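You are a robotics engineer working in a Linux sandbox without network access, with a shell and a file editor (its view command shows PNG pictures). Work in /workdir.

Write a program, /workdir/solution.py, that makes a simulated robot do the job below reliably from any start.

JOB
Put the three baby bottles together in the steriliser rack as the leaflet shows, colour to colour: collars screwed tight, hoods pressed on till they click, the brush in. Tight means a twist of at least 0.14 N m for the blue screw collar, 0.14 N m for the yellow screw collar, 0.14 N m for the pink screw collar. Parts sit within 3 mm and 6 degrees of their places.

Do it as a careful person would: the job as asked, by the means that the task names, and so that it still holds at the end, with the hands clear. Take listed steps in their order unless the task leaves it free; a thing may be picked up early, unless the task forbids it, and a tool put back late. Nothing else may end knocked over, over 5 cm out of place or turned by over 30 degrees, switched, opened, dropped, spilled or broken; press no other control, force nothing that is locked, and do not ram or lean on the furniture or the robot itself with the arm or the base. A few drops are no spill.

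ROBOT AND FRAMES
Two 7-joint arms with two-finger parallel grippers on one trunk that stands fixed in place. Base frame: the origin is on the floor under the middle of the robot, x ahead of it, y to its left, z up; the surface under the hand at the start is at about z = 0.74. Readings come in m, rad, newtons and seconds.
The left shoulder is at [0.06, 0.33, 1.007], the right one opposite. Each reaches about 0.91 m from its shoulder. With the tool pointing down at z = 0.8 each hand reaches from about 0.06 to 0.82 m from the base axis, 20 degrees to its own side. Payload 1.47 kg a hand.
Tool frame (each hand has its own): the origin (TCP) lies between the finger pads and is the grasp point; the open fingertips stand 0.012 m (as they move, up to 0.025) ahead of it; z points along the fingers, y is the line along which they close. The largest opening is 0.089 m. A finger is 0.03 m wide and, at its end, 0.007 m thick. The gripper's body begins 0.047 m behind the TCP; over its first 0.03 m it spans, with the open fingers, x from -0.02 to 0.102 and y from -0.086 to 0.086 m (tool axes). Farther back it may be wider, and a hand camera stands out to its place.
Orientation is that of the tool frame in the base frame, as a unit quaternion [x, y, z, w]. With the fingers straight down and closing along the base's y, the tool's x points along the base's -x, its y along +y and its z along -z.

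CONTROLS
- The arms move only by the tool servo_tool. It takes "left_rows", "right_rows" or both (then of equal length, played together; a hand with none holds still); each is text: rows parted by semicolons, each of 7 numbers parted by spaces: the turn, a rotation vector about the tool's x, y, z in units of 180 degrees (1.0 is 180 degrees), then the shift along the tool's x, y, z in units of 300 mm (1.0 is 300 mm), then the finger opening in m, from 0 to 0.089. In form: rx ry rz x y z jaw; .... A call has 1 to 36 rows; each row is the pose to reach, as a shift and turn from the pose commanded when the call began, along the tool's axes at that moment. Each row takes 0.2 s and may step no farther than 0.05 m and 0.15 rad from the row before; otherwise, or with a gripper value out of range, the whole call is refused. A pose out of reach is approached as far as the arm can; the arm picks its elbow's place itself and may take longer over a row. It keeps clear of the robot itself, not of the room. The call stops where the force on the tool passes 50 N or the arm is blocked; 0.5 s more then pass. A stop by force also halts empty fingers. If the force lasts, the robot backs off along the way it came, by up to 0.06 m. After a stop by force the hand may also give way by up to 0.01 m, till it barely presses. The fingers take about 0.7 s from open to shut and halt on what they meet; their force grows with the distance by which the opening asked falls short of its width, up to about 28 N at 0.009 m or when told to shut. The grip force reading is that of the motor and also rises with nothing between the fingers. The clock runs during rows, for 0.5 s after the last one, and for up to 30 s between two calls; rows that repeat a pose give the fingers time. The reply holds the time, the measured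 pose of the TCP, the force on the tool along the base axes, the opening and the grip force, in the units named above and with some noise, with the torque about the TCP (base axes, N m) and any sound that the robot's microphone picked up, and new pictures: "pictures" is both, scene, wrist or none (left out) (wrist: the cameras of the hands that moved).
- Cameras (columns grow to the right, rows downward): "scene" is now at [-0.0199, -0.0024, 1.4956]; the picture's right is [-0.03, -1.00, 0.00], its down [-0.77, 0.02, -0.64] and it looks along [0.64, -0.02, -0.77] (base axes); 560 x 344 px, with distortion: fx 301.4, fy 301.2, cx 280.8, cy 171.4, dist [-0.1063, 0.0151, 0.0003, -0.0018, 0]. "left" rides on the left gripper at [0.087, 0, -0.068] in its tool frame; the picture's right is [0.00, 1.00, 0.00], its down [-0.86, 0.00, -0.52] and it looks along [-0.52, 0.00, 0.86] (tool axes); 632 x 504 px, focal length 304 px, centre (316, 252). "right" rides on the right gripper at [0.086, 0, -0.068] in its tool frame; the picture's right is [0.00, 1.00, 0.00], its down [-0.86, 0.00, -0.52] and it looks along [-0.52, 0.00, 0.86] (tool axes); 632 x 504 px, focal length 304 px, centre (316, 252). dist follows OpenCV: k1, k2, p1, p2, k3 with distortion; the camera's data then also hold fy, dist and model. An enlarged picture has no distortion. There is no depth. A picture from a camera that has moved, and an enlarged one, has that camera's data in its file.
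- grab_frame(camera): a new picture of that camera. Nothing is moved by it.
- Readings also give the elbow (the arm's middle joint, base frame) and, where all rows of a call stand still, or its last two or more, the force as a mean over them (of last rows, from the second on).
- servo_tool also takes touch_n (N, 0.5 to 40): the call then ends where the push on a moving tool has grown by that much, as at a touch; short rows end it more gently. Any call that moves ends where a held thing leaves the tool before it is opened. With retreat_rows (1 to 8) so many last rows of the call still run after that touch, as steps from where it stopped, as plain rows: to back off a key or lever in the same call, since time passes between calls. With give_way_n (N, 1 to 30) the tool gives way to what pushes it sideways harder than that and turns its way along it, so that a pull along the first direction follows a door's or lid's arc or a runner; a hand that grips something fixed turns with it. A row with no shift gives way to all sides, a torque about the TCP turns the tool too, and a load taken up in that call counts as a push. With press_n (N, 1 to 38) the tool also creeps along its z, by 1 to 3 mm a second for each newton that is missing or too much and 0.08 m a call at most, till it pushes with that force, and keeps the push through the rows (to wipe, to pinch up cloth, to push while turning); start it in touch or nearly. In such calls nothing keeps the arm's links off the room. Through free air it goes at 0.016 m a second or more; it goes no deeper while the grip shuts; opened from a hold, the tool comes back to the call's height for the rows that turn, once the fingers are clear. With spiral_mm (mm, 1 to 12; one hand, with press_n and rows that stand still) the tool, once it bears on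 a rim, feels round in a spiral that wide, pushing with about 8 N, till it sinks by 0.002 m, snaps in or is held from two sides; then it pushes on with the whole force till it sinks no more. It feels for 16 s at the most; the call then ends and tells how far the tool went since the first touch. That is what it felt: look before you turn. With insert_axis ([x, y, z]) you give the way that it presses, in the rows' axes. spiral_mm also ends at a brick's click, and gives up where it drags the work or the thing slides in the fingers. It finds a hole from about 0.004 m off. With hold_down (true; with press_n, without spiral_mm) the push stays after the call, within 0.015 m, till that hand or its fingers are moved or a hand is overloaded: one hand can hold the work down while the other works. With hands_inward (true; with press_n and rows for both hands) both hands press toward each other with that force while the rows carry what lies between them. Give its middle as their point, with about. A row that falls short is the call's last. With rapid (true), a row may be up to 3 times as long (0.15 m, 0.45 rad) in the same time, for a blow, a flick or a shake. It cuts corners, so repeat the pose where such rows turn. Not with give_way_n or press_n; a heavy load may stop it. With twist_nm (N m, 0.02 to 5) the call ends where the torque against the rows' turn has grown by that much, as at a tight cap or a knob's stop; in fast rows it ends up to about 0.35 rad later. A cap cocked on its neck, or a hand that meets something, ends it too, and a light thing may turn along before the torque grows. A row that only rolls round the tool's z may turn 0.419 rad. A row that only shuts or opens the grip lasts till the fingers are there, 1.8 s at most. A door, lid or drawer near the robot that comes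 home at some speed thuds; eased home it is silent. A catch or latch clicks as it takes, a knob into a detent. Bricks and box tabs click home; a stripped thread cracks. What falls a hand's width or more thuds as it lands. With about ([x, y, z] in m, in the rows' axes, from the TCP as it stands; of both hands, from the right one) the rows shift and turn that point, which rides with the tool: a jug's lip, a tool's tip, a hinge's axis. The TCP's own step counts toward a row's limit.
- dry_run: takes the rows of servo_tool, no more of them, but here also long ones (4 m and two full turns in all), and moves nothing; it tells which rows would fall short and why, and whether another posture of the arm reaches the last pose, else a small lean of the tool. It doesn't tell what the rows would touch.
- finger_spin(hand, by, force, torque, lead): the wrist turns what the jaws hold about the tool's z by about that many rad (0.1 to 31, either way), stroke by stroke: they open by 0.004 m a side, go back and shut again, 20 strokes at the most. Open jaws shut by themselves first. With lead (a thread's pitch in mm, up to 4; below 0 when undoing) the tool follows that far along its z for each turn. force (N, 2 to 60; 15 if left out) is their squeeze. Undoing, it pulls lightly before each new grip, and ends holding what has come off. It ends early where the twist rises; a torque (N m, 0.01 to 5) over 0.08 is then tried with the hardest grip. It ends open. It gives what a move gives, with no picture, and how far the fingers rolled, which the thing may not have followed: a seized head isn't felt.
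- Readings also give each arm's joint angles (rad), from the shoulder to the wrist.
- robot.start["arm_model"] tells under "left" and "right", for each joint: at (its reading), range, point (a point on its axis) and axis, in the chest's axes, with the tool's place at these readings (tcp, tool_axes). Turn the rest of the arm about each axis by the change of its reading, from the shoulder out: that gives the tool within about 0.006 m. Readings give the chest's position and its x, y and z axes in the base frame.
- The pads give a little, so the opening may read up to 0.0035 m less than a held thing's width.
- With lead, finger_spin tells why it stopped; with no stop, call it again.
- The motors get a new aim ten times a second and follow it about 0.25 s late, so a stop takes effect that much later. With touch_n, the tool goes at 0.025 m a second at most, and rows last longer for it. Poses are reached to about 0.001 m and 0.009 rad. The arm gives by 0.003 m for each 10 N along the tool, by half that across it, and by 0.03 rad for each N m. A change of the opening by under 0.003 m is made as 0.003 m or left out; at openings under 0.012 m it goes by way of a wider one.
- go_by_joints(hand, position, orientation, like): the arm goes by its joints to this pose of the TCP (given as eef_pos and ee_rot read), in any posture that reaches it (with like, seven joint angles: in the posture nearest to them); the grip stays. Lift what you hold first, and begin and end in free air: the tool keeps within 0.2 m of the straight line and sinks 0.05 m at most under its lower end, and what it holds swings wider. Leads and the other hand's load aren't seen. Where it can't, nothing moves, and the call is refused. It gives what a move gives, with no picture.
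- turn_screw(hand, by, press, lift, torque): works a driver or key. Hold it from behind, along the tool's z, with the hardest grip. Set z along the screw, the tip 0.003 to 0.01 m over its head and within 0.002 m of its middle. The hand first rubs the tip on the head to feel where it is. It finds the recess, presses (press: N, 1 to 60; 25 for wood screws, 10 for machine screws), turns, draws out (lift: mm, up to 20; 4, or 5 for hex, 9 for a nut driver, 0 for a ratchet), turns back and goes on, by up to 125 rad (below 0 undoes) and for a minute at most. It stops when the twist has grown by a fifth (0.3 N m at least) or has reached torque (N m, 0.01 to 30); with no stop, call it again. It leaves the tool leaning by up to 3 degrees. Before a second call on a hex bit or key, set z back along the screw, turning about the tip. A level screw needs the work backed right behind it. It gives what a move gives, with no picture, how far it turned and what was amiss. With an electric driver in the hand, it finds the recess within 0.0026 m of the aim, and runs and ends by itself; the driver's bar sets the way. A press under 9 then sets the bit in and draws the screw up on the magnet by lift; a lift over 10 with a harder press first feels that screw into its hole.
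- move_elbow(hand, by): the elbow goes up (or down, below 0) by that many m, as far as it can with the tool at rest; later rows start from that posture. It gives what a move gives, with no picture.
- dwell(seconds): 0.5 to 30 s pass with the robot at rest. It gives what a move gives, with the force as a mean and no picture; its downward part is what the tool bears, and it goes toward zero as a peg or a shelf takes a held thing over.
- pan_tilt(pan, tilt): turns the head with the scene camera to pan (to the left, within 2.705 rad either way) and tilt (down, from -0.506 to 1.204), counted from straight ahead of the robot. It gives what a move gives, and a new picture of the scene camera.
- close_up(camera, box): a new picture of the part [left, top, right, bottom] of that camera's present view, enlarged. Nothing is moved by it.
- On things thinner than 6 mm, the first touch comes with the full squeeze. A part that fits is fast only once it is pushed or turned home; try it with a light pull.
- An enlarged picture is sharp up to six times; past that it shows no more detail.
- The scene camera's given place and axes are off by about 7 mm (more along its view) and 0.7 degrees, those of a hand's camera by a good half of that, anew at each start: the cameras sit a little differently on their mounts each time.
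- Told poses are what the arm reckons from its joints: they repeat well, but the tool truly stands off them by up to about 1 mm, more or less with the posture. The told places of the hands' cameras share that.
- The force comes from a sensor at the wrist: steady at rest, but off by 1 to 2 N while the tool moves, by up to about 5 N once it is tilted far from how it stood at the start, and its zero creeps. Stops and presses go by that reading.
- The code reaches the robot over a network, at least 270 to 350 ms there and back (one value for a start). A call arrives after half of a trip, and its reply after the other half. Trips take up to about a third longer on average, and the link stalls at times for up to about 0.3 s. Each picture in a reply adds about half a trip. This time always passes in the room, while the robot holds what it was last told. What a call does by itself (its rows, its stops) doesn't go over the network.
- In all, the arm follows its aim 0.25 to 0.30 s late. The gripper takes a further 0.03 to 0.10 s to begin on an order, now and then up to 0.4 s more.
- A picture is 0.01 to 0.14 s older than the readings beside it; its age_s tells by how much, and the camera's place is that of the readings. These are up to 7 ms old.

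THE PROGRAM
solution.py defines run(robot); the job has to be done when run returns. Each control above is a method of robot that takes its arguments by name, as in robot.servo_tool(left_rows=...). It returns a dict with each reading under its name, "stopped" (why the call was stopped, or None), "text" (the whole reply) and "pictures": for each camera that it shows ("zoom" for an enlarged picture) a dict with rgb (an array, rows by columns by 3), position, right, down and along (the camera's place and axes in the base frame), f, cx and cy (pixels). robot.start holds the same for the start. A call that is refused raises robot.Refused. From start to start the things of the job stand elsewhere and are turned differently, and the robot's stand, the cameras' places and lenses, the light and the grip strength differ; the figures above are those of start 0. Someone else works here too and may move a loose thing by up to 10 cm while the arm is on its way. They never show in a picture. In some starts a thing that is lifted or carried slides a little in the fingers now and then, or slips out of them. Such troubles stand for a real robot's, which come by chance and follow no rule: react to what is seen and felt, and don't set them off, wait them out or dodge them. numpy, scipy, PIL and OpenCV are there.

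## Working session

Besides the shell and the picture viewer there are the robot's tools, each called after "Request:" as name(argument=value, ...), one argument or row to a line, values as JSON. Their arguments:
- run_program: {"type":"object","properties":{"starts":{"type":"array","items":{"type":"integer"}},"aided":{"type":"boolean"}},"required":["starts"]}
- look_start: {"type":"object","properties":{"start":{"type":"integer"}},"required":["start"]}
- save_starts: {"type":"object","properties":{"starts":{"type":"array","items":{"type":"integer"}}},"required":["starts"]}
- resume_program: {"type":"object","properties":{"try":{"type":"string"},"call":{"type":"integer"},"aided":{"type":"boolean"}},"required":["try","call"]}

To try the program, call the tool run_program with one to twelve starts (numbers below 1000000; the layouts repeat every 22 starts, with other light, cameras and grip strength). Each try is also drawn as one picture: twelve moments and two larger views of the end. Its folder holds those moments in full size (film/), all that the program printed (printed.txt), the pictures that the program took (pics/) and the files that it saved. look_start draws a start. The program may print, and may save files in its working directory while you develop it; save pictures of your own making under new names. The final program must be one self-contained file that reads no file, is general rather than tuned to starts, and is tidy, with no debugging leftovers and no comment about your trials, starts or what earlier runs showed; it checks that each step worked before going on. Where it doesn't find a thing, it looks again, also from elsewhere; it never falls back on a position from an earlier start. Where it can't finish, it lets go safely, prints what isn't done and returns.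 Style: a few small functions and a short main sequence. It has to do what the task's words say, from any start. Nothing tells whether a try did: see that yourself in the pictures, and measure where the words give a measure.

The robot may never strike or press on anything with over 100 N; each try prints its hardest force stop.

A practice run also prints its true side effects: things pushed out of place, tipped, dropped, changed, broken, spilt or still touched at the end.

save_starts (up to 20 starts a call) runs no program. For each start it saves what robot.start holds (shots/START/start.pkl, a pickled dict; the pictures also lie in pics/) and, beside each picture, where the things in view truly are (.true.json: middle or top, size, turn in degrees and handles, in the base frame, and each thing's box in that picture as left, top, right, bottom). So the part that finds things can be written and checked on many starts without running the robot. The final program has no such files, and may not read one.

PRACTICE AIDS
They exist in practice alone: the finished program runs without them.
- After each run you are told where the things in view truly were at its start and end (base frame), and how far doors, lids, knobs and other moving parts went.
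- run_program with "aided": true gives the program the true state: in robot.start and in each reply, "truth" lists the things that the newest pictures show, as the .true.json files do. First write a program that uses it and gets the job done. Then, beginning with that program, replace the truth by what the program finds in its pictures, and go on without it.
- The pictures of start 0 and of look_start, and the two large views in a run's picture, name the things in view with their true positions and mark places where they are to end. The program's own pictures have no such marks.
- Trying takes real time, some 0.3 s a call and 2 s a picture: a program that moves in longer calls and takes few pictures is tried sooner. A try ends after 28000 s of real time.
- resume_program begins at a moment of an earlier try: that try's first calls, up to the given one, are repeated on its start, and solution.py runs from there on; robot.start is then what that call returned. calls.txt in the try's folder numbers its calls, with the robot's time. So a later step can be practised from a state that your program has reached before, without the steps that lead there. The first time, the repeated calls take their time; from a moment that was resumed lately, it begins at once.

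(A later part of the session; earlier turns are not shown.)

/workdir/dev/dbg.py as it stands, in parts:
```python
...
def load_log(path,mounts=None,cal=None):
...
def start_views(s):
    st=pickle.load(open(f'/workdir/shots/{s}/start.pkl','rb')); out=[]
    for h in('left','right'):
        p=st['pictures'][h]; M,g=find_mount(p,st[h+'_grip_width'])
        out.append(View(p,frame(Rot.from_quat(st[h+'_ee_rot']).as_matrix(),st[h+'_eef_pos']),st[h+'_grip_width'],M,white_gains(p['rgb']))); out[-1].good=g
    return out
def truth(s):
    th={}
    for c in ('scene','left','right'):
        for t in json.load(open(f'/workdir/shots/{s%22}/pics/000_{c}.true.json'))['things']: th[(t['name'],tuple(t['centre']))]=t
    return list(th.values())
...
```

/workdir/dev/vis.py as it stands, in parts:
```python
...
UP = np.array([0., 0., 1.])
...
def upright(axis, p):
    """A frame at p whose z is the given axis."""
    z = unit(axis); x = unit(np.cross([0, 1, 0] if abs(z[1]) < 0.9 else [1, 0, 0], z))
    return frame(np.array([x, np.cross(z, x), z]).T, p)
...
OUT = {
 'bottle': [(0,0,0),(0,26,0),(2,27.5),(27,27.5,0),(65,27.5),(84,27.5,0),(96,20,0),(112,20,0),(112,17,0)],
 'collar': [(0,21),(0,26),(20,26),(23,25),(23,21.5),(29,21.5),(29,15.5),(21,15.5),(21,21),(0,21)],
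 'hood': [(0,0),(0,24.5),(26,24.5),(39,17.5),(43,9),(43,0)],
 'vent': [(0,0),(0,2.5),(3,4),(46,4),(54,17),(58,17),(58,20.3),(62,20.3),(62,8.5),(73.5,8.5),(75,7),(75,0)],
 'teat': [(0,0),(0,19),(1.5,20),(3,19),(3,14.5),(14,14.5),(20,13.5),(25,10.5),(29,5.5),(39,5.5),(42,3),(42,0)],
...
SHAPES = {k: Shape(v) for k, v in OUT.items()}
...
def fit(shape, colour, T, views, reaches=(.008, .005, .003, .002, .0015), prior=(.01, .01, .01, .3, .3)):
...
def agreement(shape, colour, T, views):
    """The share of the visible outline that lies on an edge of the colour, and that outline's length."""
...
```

Request:
run_program(
  starts=[0,1,2,3,5,10,12,13,15,18,19,21],
)

```text
start 0: the program ran to its end; ended at 14 s after 4 calls; force stops 0; side effects: none; picture: runs/008_start0/film.png
truly, at the start (base frame, m): blue baby bottle middle [0.625, -0.441, 0.768], turned 180.0 degrees; vent tube middle [0.739, 0.248, 0.766], turned 45.0 degrees; rubber teat middle [0.577, 0.398, 0.773], turned -179.0 degrees; yellow baby bottle middle [0.667, 0.245, 0.808], turned 89.0 degrees; vent tube middle [0.448, 0.022, 0.777], turned -136.0 degrees; rubber teat middle [0.655, 0.392, 0.773], turned 11.0 degrees; pink baby bottle middle [0.757, -0.279, 0.808], turned -118.0 degrees; vent tube middle [0.782, 0.475, 0.754], turned -56.0 degrees; rubber teat middle [0.464, 0.316, 0.773], turned 25.0 degrees; teat brush middle [0.643, -0.157, 0.808], turned -163.0 degrees; blue screw collar middle [0.462, -0.157, 0.766], turned 25.0 degrees; blue bottle hood middle [0.679, 0.161, 0.773], turned -109.0 degrees; yellow screw collar middle [0.493, -0.361, 0.762], turned 17.0 degrees; yellow bottle hood middle [0.602, -0.222, 0.773], turned 67.0 degrees; pink screw collar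 middle [0.448, -0.265, 0.764], turned 138.0 degrees; pink bottle hood middle [0.552, 0.326, 0.773], turned -2.0 degrees
truly, at the end (base frame, m): blue baby bottle middle [0.625, -0.441, 0.768], turned 180.0 degrees; vent tube middle [0.739, 0.248, 0.766], turned 45.0 degrees; rubber teat middle [0.577, 0.398, 0.773], turned -179.0 degrees; yellow baby bottle middle [0.667, 0.245, 0.808], turned 89.0 degrees; vent tube middle [0.448, 0.022, 0.777], turned -136.0 degrees; rubber teat middle [0.655, 0.392, 0.773], turned 11.0 degrees; pink baby bottle middle [0.757, -0.279, 0.808], turned -118.0 degrees; vent tube middle [0.782, 0.475, 0.754], turned -56.0 degrees; rubber teat middle [0.464, 0.316, 0.773], turned 25.0 degrees; teat brush middle [0.643, -0.157, 0.808], turned -163.0 degrees; blue screw collar middle [0.462, -0.157, 0.766], turned 25.0 degrees; blue bottle hood middle [0.679, 0.161, 0.773], turned -109.0 degrees; yellow screw collar middle [0.493, -0.361, 0.762], turned 17.0 degrees; yellow bottle hood middle [0.602, -0.222, 0.773], turned 67.0 degrees; pink screw collar middle [0.448, -0.265, 0.764], turned 138.0 degrees; pink bottle hood middle [0.552, 0.326, 0.773], turned -2.0 degrees
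[0.372, -0.421, -0.407, 2.368, -0.188, 0.991, 0.07] [2.321, 0.606, -2.246, 2.32, 0.517, 1.091, -0.188] 9.165580749511719

start 1: the program ran to its end; ended at 15 s after 4 calls; force stops 0; side effects: none; picture: runs/008_start1/film.png
truly, at the start (base frame, m): blue baby bottle middle [0.681, -0.312, 0.808], turned 89.0 degrees; vent tube middle [0.553, 0.405, 0.766], turned -168.0 degrees; rubber teat middle [0.793, 0.352, 0.768], turned 4.0 degrees; yellow baby bottle middle [0.677, 0.178, 0.808], turned -173.0 degrees; vent tube middle [0.672, 0.414, 0.766], turned -51.0 degrees; rubber teat middle [0.414, 0.332, 0.752], turned -103.0 degrees; pink baby bottle middle [0.69, -0.046, 0.808], turned 170.0 degrees; vent tube middle [0.452, 0.02, 0.777], turned -169.0 degrees; rubber teat middle [0.626, 0.263, 0.773], turned -25.0 degrees; teat brush middle [0.823, -0.209, 0.796], turned 30.0 degrees; blue screw collar middle [0.501, -0.137, 0.766], turned 119.0 degrees; blue bottle hood middle [0.683, 0.042, 0.773], turned -148.0 degrees; yellow screw collar middle [0.464, -0.347, 0.762], turned -77.0 degrees; yellow bottle hood middle [0.614, -0.298, 0.773], turned -88.0 degrees; pink screw collar middle [0.616, -0.222, 0.766], turned 178.0 degrees; pink bottle hood middle [0.763, 0.434, 0.773], turned 176.0 degrees
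truly, at the end (base frame, m): blue baby bottle middle [0.681, -0.312, 0.808], turned 89.0 degrees; vent tube middle [0.553, 0.405, 0.766], turned -168.0 degrees; rubber teat middle [0.793, 0.352, 0.768], turned 4.0 degrees; yellow baby bottle middle [0.677, 0.178, 0.808], turned -173.0 degrees; vent tube middle [0.672, 0.414, 0.766], turned -51.0 degrees; rubber teat middle [0.414, 0.332, 0.752], turned -103.0 degrees; pink baby bottle middle [0.69, -0.046, 0.808], turned 170.0 degrees; vent tube middle [0.452, 0.02, 0.777], turned -169.0 degrees; rubber teat middle [0.626, 0.263, 0.773], turned -25.0 degrees; teat brush middle [0.823, -0.209, 0.796], turned 30.0 degrees; blue screw collar middle [0.501, -0.137, 0.766], turned 119.0 degrees; blue bottle hood middle [0.683, 0.042, 0.773], turned -148.0 degrees; yellow screw collar middle [0.464, -0.347, 0.762], turned -77.0 degrees; yellow bottle hood middle [0.614, -0.298, 0.773], turned -88.0 degrees; pink screw collar middle [0.616, -0.222, 0.766], turned 178.0 degrees; pink bottle hood middle [0.763, 0.434, 0.773], turned 176.0 degrees
[0.469, -0.435, -0.482, 2.365, -0.241, 1.004, 0.127] [2.32, 0.597, -2.246, 2.313, 0.515, 1.098, -0.188] 10.854923963546753

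start 2: the program ran to its end; ended at 13 s after 4 calls; force stops 0; side effects: none; picture: runs/008_start2/film.png
truly, at the start (base frame, m): blue baby bottle middle [0.689, -0.193, 0.808], turned -36.0 degrees; vent tube middle [0.649, 0.195, 0.766], turned -152.0 degrees; rubber teat middle [0.733, 0.28, 0.773], turned -160.0 degrees; yellow baby bottle middle [0.723, 0.193, 0.808], turned -90.0 degrees; vent tube middle [0.673, 0.339, 0.766], turned -145.0 degrees; rubber teat middle [0.439, 0.337, 0.767], turned -26.0 degrees; pink baby bottle middle [0.712, -0.37, 0.808], turned -145.0 degrees; vent tube middle [0.609, 0.409, 0.777], turned -6.0 degrees; rubber teat middle [0.722, -0.012, 0.773], turned 123.0 degrees; teat brush middle [0.757, -0.099, 0.808], turned -32.0 degrees; blue screw collar middle [0.446, -0.248, 0.763], turned -90.0 degrees; blue bottle hood middle [0.723, 0.093, 0.773], turned 90.0 degrees; yellow screw collar middle [0.463, -0.162, 0.766], turned 94.0 degrees; yellow bottle hood middle [0.443, -0.364, 0.769], turned 23.0 degrees; pink screw collar middle [0.443, -0.023, 0.762], turned -105.0 degrees; pink bottle hood middle [0.789, 0.356, 0.77], turned 171.0 degrees
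truly, at the end (base frame, m): blue baby bottle middle [0.689, -0.193, 0.808], turned -36.0 degrees; vent tube middle [0.649, 0.195, 0.766], turned -152.0 degrees; rubber teat middle [0.733, 0.28, 0.773], turned -160.0 degrees; yellow baby bottle middle [0.723, 0.193, 0.808], turned -90.0 degrees; vent tube middle [0.673, 0.339, 0.766], turned -145.0 degrees; rubber teat middle [0.439, 0.337, 0.767], turned -26.0 degrees; pink baby bottle middle [0.712, -0.37, 0.808], turned -145.0 degrees; vent tube middle [0.609, 0.409, 0.777], turned -6.0 degrees; rubber teat middle [0.722, -0.012, 0.773], turned 123.0 degrees; teat brush middle [0.757, -0.099, 0.808], turned -32.0 degrees; blue screw collar middle [0.446, -0.248, 0.763], turned -90.0 degrees; blue bottle hood middle [0.723, 0.093, 0.773], turned 90.0 degrees; yellow screw collar middle [0.463, -0.162, 0.766], turned 94.0 degrees; yellow bottle hood middle [0.443, -0.364, 0.769], turned 23.0 degrees; pink screw collar middle [0.443, -0.023, 0.762], turned -105.0 degrees; pink bottle hood middle [0.789, 0.356, 0.77], turned 171.0 degrees
[0.356, -0.419, -0.389, 2.368, -0.176, 0.998, 0.072] [2.375, 0.569, -2.285, 2.318, 0.473, 1.079, -0.155] 10.944904565811157

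start 3: the program ran to its end; ended at 14 s after 4 calls; force stops 0; side effects: none; picture: runs/008_start3/film.png
truly, at the start (base frame, m): blue baby bottle middle [0.741, -0.156, 0.808], turned 77.0 degrees; vent tube middle [0.539, 0.443, 0.759], turned -166.0 degrees; rubber teat middle [0.638, 0.422, 0.773], turned -146.0 degrees; yellow baby bottle middle [0.603, 0.336, 0.808], turned -108.0 degrees; vent tube middle [0.549, 0.256, 0.766], turned 152.0 degrees; rubber teat middle [0.464, 0.214, 0.773], turned 76.0 degrees; pink baby bottle middle [0.751, -0.275, 0.808], turned 178.0 degrees; vent tube middle [0.466, 0.123, 0.759], turned -72.0 degrees; rubber teat middle [0.443, 0.032, 0.768], turned 138.0 degrees; teat brush middle [0.737, -0.333, 0.808], turned 10.0 degrees; blue screw collar middle [0.451, -0.268, 0.765], turned 135.0 degrees; blue bottle hood middle [0.693, 0.167, 0.773], turned -7.0 degrees; yellow screw collar middle [0.467, -0.136, 0.766], turned -54.0 degrees; yellow bottle hood middle [0.745, 0.038, 0.773], turned 117.0 degrees; pink screw collar middle [0.621, -0.233, 0.766], turned -114.0 degrees; pink bottle hood middle [0.72, 0.371, 0.773], turned -10.0 degrees
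truly, at the end (base frame, m): blue baby bottle middle [0.741, -0.156, 0.808], turned 77.0 degrees; vent tube middle [0.539, 0.443, 0.759], turned -166.0 degrees; rubber teat middle [0.638, 0.422, 0.773], turned -146.0 degrees; yellow baby bottle middle [0.603, 0.336, 0.808], turned -108.0 degrees; vent tube middle [0.549, 0.256, 0.766], turned 152.0 degrees; rubber teat middle [0.464, 0.214, 0.773], turned 76.0 degrees; pink baby bottle middle [0.751, -0.275, 0.808], turned 178.0 degrees; vent tube middle [0.466, 0.123, 0.759], turned -72.0 degrees; rubber teat middle [0.443, 0.032, 0.768], turned 138.0 degrees; blue screw collar middle [0.451, -0.268, 0.765], turned 135.0 degrees; blue bottle hood middle [0.693, 0.167, 0.773], turned -7.0 degrees; yellow screw collar middle [0.467, -0.136, 0.766], turned -54.0 degrees; yellow bottle hood middle [0.745, 0.038, 0.773], turned 117.0 degrees; pink screw collar middle [0.621, -0.233, 0.766], turned -114.0 degrees; pink bottle hood middle [0.72, 0.371, 0.773], turned -10.0 degrees; steriliser rack middle [0.565, 0.053, 0.77], turned -90.0 degrees
[0.375, -0.422, -0.405, 2.372, -0.188, 0.99, 0.079] [-0.517, -0.454, 0.668, 2.335, 0.297, 1.012, -0.014] 10.191048622131348

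start 5: the program ran to its end; ended at 13 s after 4 calls; force stops 0; side effects: none; picture: runs/008_start5/film.png
truly, at the start (base frame, m): blue baby bottle middle [0.711, -0.199, 0.808], turned 6.0 degrees; vent tube middle [0.53, 0.341, 0.766], turned 96.0 degrees; rubber teat middle [0.557, 0.274, 0.773], turned 3.0 degrees; yellow baby bottle middle [0.754, 0.32, 0.808], turned -170.0 degrees; vent tube middle [0.669, 0.352, 0.76], turned 17.0 degrees; rubber teat middle [0.438, 0.31, 0.767], turned 92.0 degrees; pink baby bottle middle [0.82, -0.32, 0.796], turned -58.0 degrees; vent tube middle [0.463, 0.207, 0.766], turned 4.0 degrees; rubber teat middle [0.606, 0.129, 0.773], turned -1.0 degrees; teat brush middle [0.755, -0.281, 0.808], turned -175.0 degrees; blue screw collar middle [0.554, -0.341, 0.766], turned 175.0 degrees; blue bottle hood middle [0.643, 0.217, 0.773], turned -165.0 degrees; yellow screw collar middle [0.445, -0.379, 0.763], turned -68.0 degrees; yellow bottle hood middle [0.634, -0.406, 0.773], turned 46.0 degrees; pink screw collar middle [0.446, -0.274, 0.763], turned -88.0 degrees; pink bottle hood middle [0.725, 0.065, 0.773], turned 9.0 degrees
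truly, at the end (base frame, m): blue baby bottle middle [0.711, -0.199, 0.808], turned 6.0 degrees; vent tube middle [0.53, 0.341, 0.766], turned 96.0 degrees; rubber teat middle [0.557, 0.274, 0.773], turned 3.0 degrees; yellow baby bottle middle [0.754, 0.32, 0.808], turned -170.0 degrees; vent tube middle [0.669, 0.352, 0.76], turned 17.0 degrees; rubber teat middle [0.438, 0.31, 0.767], turned 92.0 degrees; pink baby bottle middle [0.82, -0.32, 0.796], turned -58.0 degrees; vent tube middle [0.463, 0.207, 0.766], turned 4.0 degrees; rubber teat middle [0.606, 0.129, 0.773], turned -1.0 degrees; teat brush middle [0.755, -0.281, 0.808], turned -175.0 degrees; blue screw collar middle [0.554, -0.341, 0.766], turned 175.0 degrees; blue bottle hood middle [0.643, 0.217, 0.773], turned -165.0 degrees; yellow screw collar middle [0.445, -0.379, 0.763], turned -68.0 degrees; yellow bottle hood middle [0.634, -0.406, 0.773], turned 46.0 degrees; pink screw collar middle [0.446, -0.274, 0.763], turned -88.0 degrees; pink bottle hood middle [0.725, 0.065, 0.773], turned 9.0 degrees
[0.134, -0.393, -0.194, 2.372, -0.079, 0.981, -0.009] [1.21, -0.552, -0.826, 2.321, -0.529, 1.096, 0.649] 9.205042839050293

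start 10: the program ran to its end; ended at 13 s after 4 calls; force stops 0; side effects: none; picture: runs/008_start10/film.png
truly, at the start (base frame, m): blue baby bottle middle [0.694, -0.259, 0.808], turned 109.0 degrees; vent tube middle [0.454, 0.131, 0.76], turned 31.0 degrees; rubber teat middle [0.442, 0.414, 0.767], turned 177.0 degrees; yellow baby bottle middle [0.613, 0.26, 0.808], turned -117.0 degrees; vent tube middle [0.774, 0.392, 0.76], turned -128.0 degrees; rubber teat middle [0.677, 0.04, 0.773], turned 3.0 degrees; pink baby bottle middle [0.875, -0.226, 0.768], turned -88.0 degrees; vent tube middle [0.445, 0.223, 0.759], turned 104.0 degrees; rubber teat middle [0.733, 0.08, 0.773], turned 176.0 degrees; teat brush middle [0.735, -0.059, 0.808], turned 35.0 degrees; blue screw collar middle [0.502, -0.165, 0.766], turned 179.0 degrees; blue bottle hood middle [0.683, 0.446, 0.773], turned 128.0 degrees; yellow screw collar middle [0.619, -0.32, 0.766], turned 92.0 degrees; yellow bottle hood middle [0.481, -0.289, 0.773], turned 40.0 degrees; pink screw collar middle [0.596, -0.224, 0.766], turned -24.0 degrees; pink bottle hood middle [0.468, 0.259, 0.773], turned 18.0 degrees
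truly, at the end (base frame, m): blue baby bottle middle [0.694, -0.259, 0.808], turned 109.0 degrees; vent tube middle [0.454, 0.131, 0.76], turned 31.0 degrees; rubber teat middle [0.442, 0.414, 0.767], turned 177.0 degrees; yellow baby bottle middle [0.613, 0.26, 0.808], turned -117.0 degrees; vent tube middle [0.774, 0.392, 0.76], turned -128.0 degrees; rubber teat middle [0.677, 0.04, 0.773], turned 3.0 degrees; pink baby bottle middle [0.875, -0.226, 0.768], turned -88.0 degrees; vent tube middle [0.445, 0.223, 0.759], turned 104.0 degrees; rubber teat middle [0.733, 0.08, 0.773], turned 176.0 degrees; teat brush middle [0.735, -0.059, 0.808], turned 35.0 degrees; blue screw collar middle [0.502, -0.165, 0.766], turned 179.0 degrees; blue bottle hood middle [0.683, 0.446, 0.773], turned 128.0 degrees; yellow screw collar middle [0.619, -0.32, 0.766], turned 92.0 degrees; yellow bottle hood middle [0.481, -0.289, 0.773], turned 40.0 degrees; pink screw collar middle [0.596, -0.224, 0.766], turned -24.0 degrees; pink bottle hood middle [0.468, 0.259, 0.773], turned 18.0 degrees
[0.442, -0.428, -0.463, 2.361, -0.223, 1.005, 0.101] [2.36, 0.574, -2.271, 2.316, 0.476, 1.086, -0.157] 8.50493049621582

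start 12: the program ran to its end; ended at 13 s after 4 calls; force stops 0; side effects: none; picture: runs/008_start12/film.png
truly, at the start (base frame, m): blue baby bottle middle [0.658, -0.278, 0.808], turned -125.0 degrees; vent tube middle [0.462, 0.312, 0.766], turned 172.0 degrees; rubber teat middle [0.606, 0.263, 0.773], turned -84.0 degrees; yellow baby bottle middle [0.704, -0.017, 0.808], turned 179.0 degrees; vent tube middle [0.471, 0.155, 0.766], turned -6.0 degrees; rubber teat middle [0.753, 0.052, 0.773], turned 13.0 degrees; pink baby bottle middle [0.736, -0.431, 0.808], turned -49.0 degrees; vent tube middle [0.749, 0.314, 0.766], turned -162.0 degrees; rubber teat middle [0.6, 0.396, 0.752], turned 177.0 degrees; teat brush middle [0.675, -0.204, 0.808], turned 165.0 degrees; blue screw collar middle [0.622, -0.391, 0.766], turned -101.0 degrees; blue bottle hood middle [0.586, 0.166, 0.773], turned -85.0 degrees; yellow screw collar middle [0.444, -0.228, 0.762], turned 168.0 degrees; yellow bottle hood middle [0.466, -0.441, 0.77], turned -106.0 degrees; pink screw collar middle [0.45, -0.311, 0.764], turned 142.0 degrees; pink bottle hood middle [0.739, 0.187, 0.773], turned -151.0 degrees
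truly, at the end (base frame, m): blue baby bottle middle [0.658, -0.278, 0.808], turned -125.0 degrees; vent tube middle [0.462, 0.312, 0.766], turned 172.0 degrees; rubber teat middle [0.606, 0.263, 0.773], turned -84.0 degrees; yellow baby bottle middle [0.704, -0.017, 0.808], turned 179.0 degrees; vent tube middle [0.471, 0.155, 0.766], turned -6.0 degrees; rubber teat middle [0.753, 0.052, 0.773], turned 13.0 degrees; vent tube middle [0.749, 0.314, 0.766], turned -162.0 degrees; rubber teat middle [0.6, 0.396, 0.752], turned 177.0 degrees; teat brush middle [0.675, -0.204, 0.808], turned 165.0 degrees; blue screw collar middle [0.622, -0.391, 0.766], turned -101.0 degrees; blue bottle hood middle [0.586, 0.166, 0.773], turned -85.0 degrees; yellow screw collar middle [0.444, -0.228, 0.762], turned 168.0 degrees; yellow bottle hood middle [0.466, -0.441, 0.77], turned -106.0 degrees; pink screw collar middle [0.45, -0.311, 0.764], turned 142.0 degrees; pink bottle hood middle [0.739, 0.187, 0.773], turned -151.0 degrees; steriliser rack middle [0.566, -0.047, 0.77], turned -90.0 degrees
[0.241, -0.398, -0.291, 2.37, -0.117, 0.983, 0.014] [1.23, -0.548, -0.84, 2.313, -0.534, 1.105, 0.66] 10.416285991668701

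start 13: the program ran to its end; ended at 14 s after 4 calls; force stops 0; side effects: none; picture: runs/008_start13/film.png
truly, at the start (base frame, m): blue baby bottle middle [0.681, -0.145, 0.808], turned -167.0 degrees; vent tube middle [0.727, 0.208, 0.766], turned 25.0 degrees; rubber teat middle [0.791, 0.376, 0.768], turned -178.0 degrees; yellow baby bottle middle [0.705, 0.129, 0.808], turned -87.0 degrees; vent tube middle [0.633, 0.176, 0.766], turned 92.0 degrees; rubber teat middle [0.577, 0.233, 0.773], turned -161.0 degrees; pink baby bottle middle [0.861, -0.3, 0.768], turned -90.0 degrees; vent tube middle [0.504, 0.237, 0.766], turned 90.0 degrees; rubber teat middle [0.675, 0.36, 0.773], turned 134.0 degrees; teat brush middle [0.756, -0.203, 0.808], turned -5.0 degrees; blue screw collar middle [0.446, -0.09, 0.763], turned 59.0 degrees; blue bottle hood middle [0.442, -0.001, 0.769], turned 154.0 degrees; yellow screw collar middle [0.579, -0.212, 0.766], turned 154.0 degrees; yellow bottle hood middle [0.488, -0.251, 0.773], turned -149.0 degrees; pink screw collar middle [0.674, 0.06, 0.766], turned -89.0 degrees; pink bottle hood middle [0.542, 0.374, 0.773], turned -62.0 degrees
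truly, at the end (base frame, m): blue baby bottle middle [0.681, -0.145, 0.808], turned -167.0 degrees; vent tube middle [0.727, 0.208, 0.766], turned 25.0 degrees; rubber teat middle [0.791, 0.376, 0.768], turned -178.0 degrees; yellow baby bottle middle [0.705, 0.129, 0.808], turned -87.0 degrees; vent tube middle [0.633, 0.176, 0.766], turned 92.0 degrees; rubber teat middle [0.577, 0.233, 0.773], turned -161.0 degrees; pink baby bottle middle [0.861, -0.3, 0.768], turned -90.0 degrees; vent tube middle [0.504, 0.237, 0.766], turned 90.0 degrees; rubber teat middle [0.675, 0.36, 0.773], turned 134.0 degrees; teat brush middle [0.756, -0.203, 0.808], turned -5.0 degrees; blue screw collar middle [0.446, -0.09, 0.763], turned 59.0 degrees; blue bottle hood middle [0.442, -0.001, 0.769], turned 154.0 degrees; yellow screw collar middle [0.579, -0.212, 0.766], turned 154.0 degrees; yellow bottle hood middle [0.488, -0.251, 0.773], turned -149.0 degrees; pink screw collar middle [0.674, 0.06, 0.766], turned -89.0 degrees; pink bottle hood middle [0.542, 0.374, 0.773], turned -62.0 degrees
[0.588, -0.476, -0.588, 2.37, -0.311, 1.016, 0.175] [2.3, 0.613, -2.231, 2.307, 0.525, 1.11, -0.197] 9.156067132949829

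start 15: the program ran to its end; ended at 13 s after 4 calls; force stops 0; side effects: none; picture: runs/008_start15/film.png
truly, at the start (base frame, m): blue baby bottle middle [0.7, -0.232, 0.808], turned -78.0 degrees; vent tube middle [0.601, 0.55, 0.76], turned -51.0 degrees; yellow baby bottle middle [0.647, 0.434, 0.808], turned 92.0 degrees; vent tube middle [0.719, 0.166, 0.766], turned 135.0 degrees; rubber teat middle [0.504, 0.572, 0.767], turned -145.0 degrees; pink baby bottle middle [0.731, -0.074, 0.808], turned -118.0 degrees; vent tube middle [0.629, 0.336, 0.766], turned 175.0 degrees; rubber teat middle [0.672, 0.538, 0.773], turned -166.0 degrees; teat brush middle [0.678, 0.019, 0.808], turned 172.0 degrees; blue screw collar middle [0.546, -0.176, 0.766], turned -175.0 degrees; blue bottle hood middle [0.446, 0.18, 0.77], turned -107.0 degrees; yellow screw collar middle [0.542, -0.263, 0.762], turned 108.0 degrees; yellow bottle hood middle [0.443, -0.152, 0.769], turned 131.0 degrees; pink screw collar middle [0.447, -0.058, 0.763], turned -101.0 degrees; pink bottle hood middle [0.563, 0.428, 0.773], turned 77.0 degrees; steriliser rack middle [0.565, 0.153, 0.77], turned -90.0 degrees
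truly, at the end (base frame, m): blue baby bottle middle [0.7, -0.232, 0.808], turned -78.0 degrees; vent tube middle [0.601, 0.55, 0.76], turned -51.0 degrees; yellow baby bottle middle [0.647, 0.434, 0.808], turned 92.0 degrees; vent tube middle [0.719, 0.166, 0.766], turned 135.0 degrees; rubber teat middle [0.504, 0.572, 0.767], turned -145.0 degrees; pink baby bottle middle [0.731, -0.074, 0.808], turned -118.0 degrees; vent tube middle [0.629, 0.336, 0.766], turned 175.0 degrees; rubber teat middle [0.672, 0.538, 0.773], turned -166.0 degrees; teat brush middle [0.678, 0.019, 0.808], turned 172.0 degrees; blue screw collar middle [0.546, -0.176, 0.766], turned -175.0 degrees; blue bottle hood middle [0.446, 0.18, 0.77], turned -107.0 degrees; yellow screw collar middle [0.542, -0.263, 0.762], turned 108.0 degrees; yellow bottle hood middle [0.443, -0.152, 0.769], turned 131.0 degrees; pink screw collar middle [0.447, -0.058, 0.763], turned -101.0 degrees; pink bottle hood middle [0.563, 0.428, 0.773], turned 77.0 degrees; steriliser rack middle [0.565, 0.153, 0.77], turned -90.0 degrees
[0.618, -0.471, -0.618, 2.358, -0.311, 1.025, 0.171] [0.667, -0.372, -0.379, 2.332, -0.223, 1.005, 0.412] 8.806382179260254

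start 18: the program ran to its end; ended at 14 s after 4 calls; force stops 0; side effects: none; picture: runs/008_start18/film.png
truly, at the start (base frame, m): blue baby bottle middle [0.806, -0.121, 0.796], turned 121.0 degrees; vent tube middle [0.652, 0.396, 0.766], turned -90.0 degrees; rubber teat middle [0.705, 0.545, 0.773], turned 156.0 degrees; yellow baby bottle middle [0.361, 0.284, 0.768], turned 84.0 degrees; vent tube middle [0.637, 0.326, 0.766], turned -94.0 degrees; rubber teat middle [0.74, 0.353, 0.773], turned -119.0 degrees; pink baby bottle middle [0.683, -0.217, 0.808], turned -74.0 degrees; vent tube middle [0.517, 0.568, 0.76], turned -7.0 degrees; rubber teat middle [0.461, 0.118, 0.773], turned 106.0 degrees; teat brush middle [0.732, -0.039, 0.808], turned -118.0 degrees; blue screw collar middle [0.492, -0.091, 0.766], turned -167.0 degrees; blue bottle hood middle [0.644, 0.477, 0.773], turned 168.0 degrees; yellow screw collar middle [0.626, -0.123, 0.766], turned 65.0 degrees; yellow bottle hood middle [0.608, -0.233, 0.773], turned 5.0 degrees; pink screw collar middle [0.718, 0.168, 0.766], turned 142.0 degrees; pink bottle hood middle [0.559, 0.356, 0.773], turned -51.0 degrees
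truly, at the end (base frame, m): blue baby bottle middle [0.806, -0.121, 0.796], turned 121.0 degrees; vent tube middle [0.652, 0.396, 0.766], turned -90.0 degrees; rubber teat middle [0.705, 0.545, 0.773], turned 156.0 degrees; yellow baby bottle middle [0.361, 0.284, 0.768], turned 84.0 degrees; vent tube middle [0.637, 0.326, 0.766], turned -94.0 degrees; rubber teat middle [0.74, 0.353, 0.773], turned -119.0 degrees; pink baby bottle middle [0.683, -0.217, 0.808], turned -74.0 degrees; vent tube middle [0.517, 0.568, 0.76], turned -7.0 degrees; rubber teat middle [0.461, 0.118, 0.773], turned 106.0 degrees; teat brush middle [0.732, -0.039, 0.808], turned -118.0 degrees; blue screw collar middle [0.492, -0.091, 0.766], turned -167.0 degrees; blue bottle hood middle [0.644, 0.477, 0.773], turned 168.0 degrees; yellow screw collar middle [0.626, -0.123, 0.766], turned 65.0 degrees; yellow bottle hood middle [0.608, -0.233, 0.773], turned 5.0 degrees; pink screw collar middle [0.718, 0.168, 0.766], turned 142.0 degrees; pink bottle hood middle [0.559, 0.356, 0.773], turned -51.0 degrees
[0.279, -0.403, -0.326, 2.367, -0.136, 0.991, 0.03] [0.693, -0.379, -0.4, 2.335, -0.237, 1.0, 0.424] 8.866605997085571

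start 19: the program ran to its end; ended at 14 s after 4 calls; force stops 0; side effects: none; picture: runs/008_start19/film.png
truly, at the start (base frame, m): blue baby bottle middle [0.814, -0.209, 0.796], turned 87.0 degrees; vent tube middle [0.655, 0.382, 0.766], turned 161.0 degrees; rubber teat middle [0.713, 0.234, 0.773], turned 15.0 degrees; yellow baby bottle middle [0.685, 0.07, 0.808], turned -161.0 degrees; vent tube middle [0.753, 0.501, 0.754], turned 162.0 degrees; rubber teat middle [0.482, 0.467, 0.768], turned -64.0 degrees; pink baby bottle middle [0.729, -0.107, 0.808], turned -74.0 degrees; vent tube middle [0.47, 0.377, 0.762], turned -86.0 degrees; rubber teat middle [0.545, 0.336, 0.773], turned 127.0 degrees; teat brush middle [0.681, -0.032, 0.808], turned -128.0 degrees; blue screw collar middle [0.535, -0.14, 0.766], turned 62.0 degrees; blue bottle hood middle [0.378, 0.303, 0.761], turned 20.0 degrees; yellow screw collar middle [0.598, -0.306, 0.766], turned 177.0 degrees; yellow bottle hood middle [0.614, -0.194, 0.773], turned 178.0 degrees; pink screw collar middle [0.444, -0.014, 0.762], turned 136.0 degrees; pink bottle hood middle [0.729, 0.351, 0.773], turned 176.0 degrees
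truly, at the end (base frame, m): blue baby bottle middle [0.814, -0.209, 0.796], turned 87.0 degrees; vent tube middle [0.655, 0.382, 0.766], turned 161.0 degrees; rubber teat middle [0.713, 0.234, 0.773], turned 15.0 degrees; yellow baby bottle middle [0.685, 0.07, 0.808], turned -161.0 degrees; rubber teat middle [0.482, 0.467, 0.768], turned -64.0 degrees; pink baby bottle middle [0.729, -0.107, 0.808], turned -74.0 degrees; vent tube middle [0.47, 0.377, 0.762], turned -86.0 degrees; rubber teat middle [0.545, 0.336, 0.773], turned 127.0 degrees; teat brush middle [0.681, -0.032, 0.808], turned -128.0 degrees; blue screw collar middle [0.535, -0.14, 0.766], turned 62.0 degrees; blue bottle hood middle [0.378, 0.303, 0.761], turned 20.0 degrees; yellow screw collar middle [0.598, -0.306, 0.766], turned 177.0 degrees; yellow bottle hood middle [0.614, -0.194, 0.773], turned 178.0 degrees; pink screw collar middle [0.444, -0.014, 0.762], turned 136.0 degrees; pink bottle hood middle [0.729, 0.351, 0.773], turned 176.0 degrees; steriliser rack middle [0.565, 0.053, 0.77], turned -90.0 degrees
[0.393, -0.426, -0.426, 2.374, -0.194, 0.991, 0.08] [2.316, 0.606, -2.241, 2.316, 0.52, 1.094, -0.182] 9.2938072681427

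start 21: the program ran to its end; ended at 14 s after 4 calls; force stops 0; side effects: none; picture: runs/008_start21/film.png
truly, at the start (base frame, m): blue baby bottle middle [0.686, -0.207, 0.808], turned -104.0 degrees; vent tube middle [0.693, 0.313, 0.766], turned 9.0 degrees; rubber teat middle [0.453, 0.359, 0.767], turned 17.0 degrees; yellow baby bottle middle [0.719, 0.102, 0.808], turned -123.0 degrees; vent tube middle [0.467, 0.244, 0.759], turned -87.0 degrees; rubber teat middle [0.681, 0.238, 0.773], turned 49.0 degrees; pink baby bottle middle [0.743, -0.366, 0.808], turned -103.0 degrees; vent tube middle [0.425, 0.097, 0.758], turned 122.0 degrees; rubber teat middle [0.573, 0.168, 0.773], turned 67.0 degrees; teat brush middle [0.757, -0.136, 0.808], turned 28.0 degrees; blue screw collar middle [0.497, -0.323, 0.766], turned 13.0 degrees; blue bottle hood middle [0.768, 0.323, 0.773], turned 141.0 degrees; yellow screw collar middle [0.485, -0.428, 0.766], turned 25.0 degrees; yellow bottle hood middle [0.615, -0.433, 0.773], turned -102.0 degrees; pink screw collar middle [0.705, -0.028, 0.766], turned -40.0 degrees; pink bottle hood middle [0.776, 0.236, 0.773], turned -163.0 degrees
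truly, at the end (base frame, m): blue baby bottle middle [0.686, -0.207, 0.808], turned -104.0 degrees; vent tube middle [0.693, 0.313, 0.766], turned 9.0 degrees; rubber teat middle [0.453, 0.359, 0.767], turned 17.0 degrees; yellow baby bottle middle [0.719, 0.102, 0.808], turned -123.0 degrees; vent tube middle [0.467, 0.244, 0.759], turned -87.0 degrees; rubber teat middle [0.681, 0.238, 0.773], turned 49.0 degrees; vent tube middle [0.425, 0.097, 0.758], turned 122.0 degrees; rubber teat middle [0.573, 0.168, 0.773], turned 67.0 degrees; teat brush middle [0.757, -0.136, 0.808], turned 28.0 degrees; blue screw collar middle [0.497, -0.323, 0.766], turned 13.0 degrees; blue bottle hood middle [0.768, 0.323, 0.773], turned 141.0 degrees; yellow screw collar middle [0.485, -0.428, 0.766], turned 25.0 degrees; yellow bottle hood middle [0.615, -0.433, 0.773], turned -102.0 degrees; pink screw collar middle [0.705, -0.028, 0.766], turned -40.0 degrees; pink bottle hood middle [0.776, 0.236, 0.773], turned -163.0 degrees; steriliser rack middle [0.566, -0.047, 0.77], turned -90.0 degrees
[0.19, -0.394, -0.244, 2.368, -0.098, 0.988, 0.005] [1.213, -0.536, -0.827, 2.313, -0.522, 1.1, 0.649] 9.565831899642944
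```

```bash
cd /workdir; ls -la --time-style=full-iso runs/008*/{solution.py,printed.txt} | cut -c30-
```

```text
 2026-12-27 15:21:00.146645044 +0000 runs/008_start0/printed.txt
 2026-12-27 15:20:50.404360985 +0000 runs/008_start0/solution.py
 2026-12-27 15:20:57.246644954 +0000 runs/008_start1/printed.txt
 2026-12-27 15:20:45.755590864 +0000 runs/008_start1/solution.py
 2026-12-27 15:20:34.638644255 +0000 runs/008_start10/printed.txt
 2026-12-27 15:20:25.442270605 +0000 runs/008_start10/solution.py
 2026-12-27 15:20:40.176179570 +0000 runs/008_start12/printed.txt
 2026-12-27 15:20:29.158312624 +0000 runs/008_start12/solution.py
 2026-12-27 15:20:35.066644269 +0000 runs/008_start13/printed.txt
 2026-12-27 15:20:25.085498142 +0000 runs/008_start13/solution.py
 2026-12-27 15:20:16.406643692 +0000 runs/008_start15/printed.txt
 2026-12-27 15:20:06.838248019 +0000 runs/008_start15/solution.py
 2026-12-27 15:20:19.783976636 +0000 runs/008_start18/printed.txt
 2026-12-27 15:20:10.257008796 +0000 runs/008_start18/solution.py
 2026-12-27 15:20:35.266826946 +0000 runs/008_start19/printed.txt
 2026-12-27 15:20:25.273291746 +0000 runs/008_start19/solution.py
 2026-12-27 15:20:57.278644955 +0000 runs/008_start2/printed.txt
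 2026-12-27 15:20:45.542627541 +0000 runs/008_start2/solution.py
 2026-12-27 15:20:17.870643737 +0000 runs/008_start21/printed.txt
 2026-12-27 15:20:07.665040409 +0000 runs/008_start21/solution.py
 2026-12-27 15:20:56.754644939 +0000 runs/008_start3/printed.txt
 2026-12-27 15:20:45.909984665 +0000 runs/008_start3/solution.py
 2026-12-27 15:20:17.722805616 +0000 runs/008_start5/printed.txt
 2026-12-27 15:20:07.857221459 +0000 runs/008_start5/solution.py
```

```bash
cd /workdir
cat >> dev/dbg.py <<'EOF'
KIND={'bottle':'bottle','collar':'collar','hood':'hood','tube':'vent','teat':'teat','brush':'brush','rack':'rack'}
def kc(t):
    w=t['name'].split(); k=KIND[w[-1]]
    return k,(w[0] if k in('bottle','collar','hood') else 'orange' if k=='teat' else 'teal')
def survey_views(s,run='008'):
    V=load_log(f'/workdir/runs/{run}_start{s}/log.pkl'); V['sl'],V['sr']=start_views(s); return V
EOF
dev/py <<'EOF'
import collections
S=[0,1,2,3,5,10,12,13,15,18,19,21]
rows=[]; E=collections.defaultdict(list)
names=list(OUT)
# data rows: residual (mm), jac wrt mount(6), world offset(3), part shift(3), profile normal offset
for s in S:
    V=survey_views(s)
    for i,t in enumerate(truth(s)):
        k,c=kc(t)
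        if k=='rack' or t['tilt']!=0: continue
        sh=SHAPES[k]; foot=0.752 if t['foot_top_z'][0]>.75 else 0.74
        T=upright(UP,[*t['centre'][:2],foot])
        for h in'lr':
            vs=[v for n,v in V.items() if n[1]==h]
            F=fit(sh,c,T,vs,(.004,.003,.002,.0015),prior=(.01,.01,.01,.001,.001)); a,seen=agreement(sh,c,F,vs)
            if a>.6 and seen>.3: E[k,h].append(F[:3,3]-T[:3,3]); E[s,h].append(F[:3,3]-T[:3,3])
for k,v in E.items(): print(k,len(v),np.mean(v,0)*1000,np.std(v,0)*1000)
EOF
```

```text
('teat', 'l') 22 [ 0.0016  0.2212 -0.1936] [0.6469 0.6906 1.1072]
(0, 'l') 9 [ 0.1682 -0.6861  0.6429] [1.8913 2.349  1.2423]
('bottle', 'l') 28 [ 2.4476 -2.6261 -1.6296] [2.9074 3.3667 3.0984]
('bottle', 'r') 26 [ 0.5705  1.0826 -0.3205] [0.9693 1.424  1.6212]
(0, 'r') 6 [ 1.376   2.3836 -3.5892] [1.0669 2.2219 1.5503]
('vent', 'l') 2 [ 0.3858  0.5349 -0.2752] [0.4788 0.2396 0.3902]
('vent', 'r') 2 [ 0.007   1.8844 -2.4464] [0.0179 1.1419 1.109 ]
('collar', 'l') 11 [ 0.4472 -0.2952 -0.6053] [0.9181 0.8838 1.4169]
('collar', 'r') 22 [0.3233 0.2565 0.1903] [0.8798 0.8509 1.2753]
('hood', 'l') 20 [-0.072   0.277   0.0705] [0.7384 0.7559 1.1606]
('hood', 'r') 14 [ 0.575   1.7981 -1.1742] [1.4597 2.2218 2.5416]
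(1, 'l') 7 [ 2.0634 -2.2667 -2.0519] [3.3435 3.3369 3.245 ]
(1, 'r') 9 [ 0.222   0.5131 -0.2018] [0.2228 0.7428 1.0488]
('teat', 'r') 6 [-0.556   2.0802 -2.1094] [0.7034 1.5025 2.2462]
('brush', 'r') 7 [ 0.2089  0.7334 -0.5822] [1.131  0.5421 1.0749]
(2, 'l') 6 [ 1.0281 -0.809  -1.0866] [1.1478 1.966  1.2121]
(2, 'r') 7 [-0.1656  0.7092 -0.2778] [0.3942 0.9054 0.7285]
(3, 'l') 9 [ 0.4187 -0.1119  0.0116] [2.0458 3.2829 1.7861]
(3, 'r') 6 [ 1.1778  1.2562 -0.6016] [0.5081 0.8428 0.9161]
(5, 'l') 6 [ 0.6982 -0.4393  0.3795] [2.8418 2.0482 2.6724]
(5, 'r') 7 [-0.3569  2.0655  1.5922] [1.6365 1.1636 0.6379]
(10, 'l') 6 [ 0.4536 -0.5138 -0.4643] [1.6671 1.3532 1.3979]
(10, 'r') 7 [-0.8805 -0.0973 -0.4566] [0.3832 0.8723 1.2381]
(12, 'l') 7 [ 1.0523 -1.7438 -1.6087] [1.2647 2.265  2.2157]
(12, 'r') 5 [ 1.5534  0.6958 -0.5719] [0.4452 1.0525 1.7342]
(13, 'l') 6 [0.4857 0.812  0.8577] [0.6956 0.356  0.8671]
(13, 'r') 6 [ 0.912   1.1654 -1.4648] [0.694  1.0744 1.3254]
(15, 'r') 4 [ 0.636   0.0873 -0.4004] [0.243  0.2808 0.5054]
(15, 'l') 3 [ 0.3249 -1.1796 -0.3859] [0.4078 1.4169 0.4122]
(18, 'l') 10 [ 1.8136 -1.0634 -2.2647] [2.0943 2.4937 1.6064]
(18, 'r') 7 [-0.5929  0.3557  1.5921] [0.5444 0.4057 1.3772]
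(19, 'l') 6 [ 1.2366  0.6251 -0.9615] [0.7251 1.0727 0.5583]
(19, 'r') 4 [0.3232 0.1919 0.0601] [0.7918 0.8152 0.9131]
(21, 'l') 8 [ 0.4004 -1.7405 -0.5621] [2.7189 2.0982 2.5745]
(21, 'r') 9 [ 0.8568  2.3411 -2.1542] [0.9176 2.4418 1.974 ]
```

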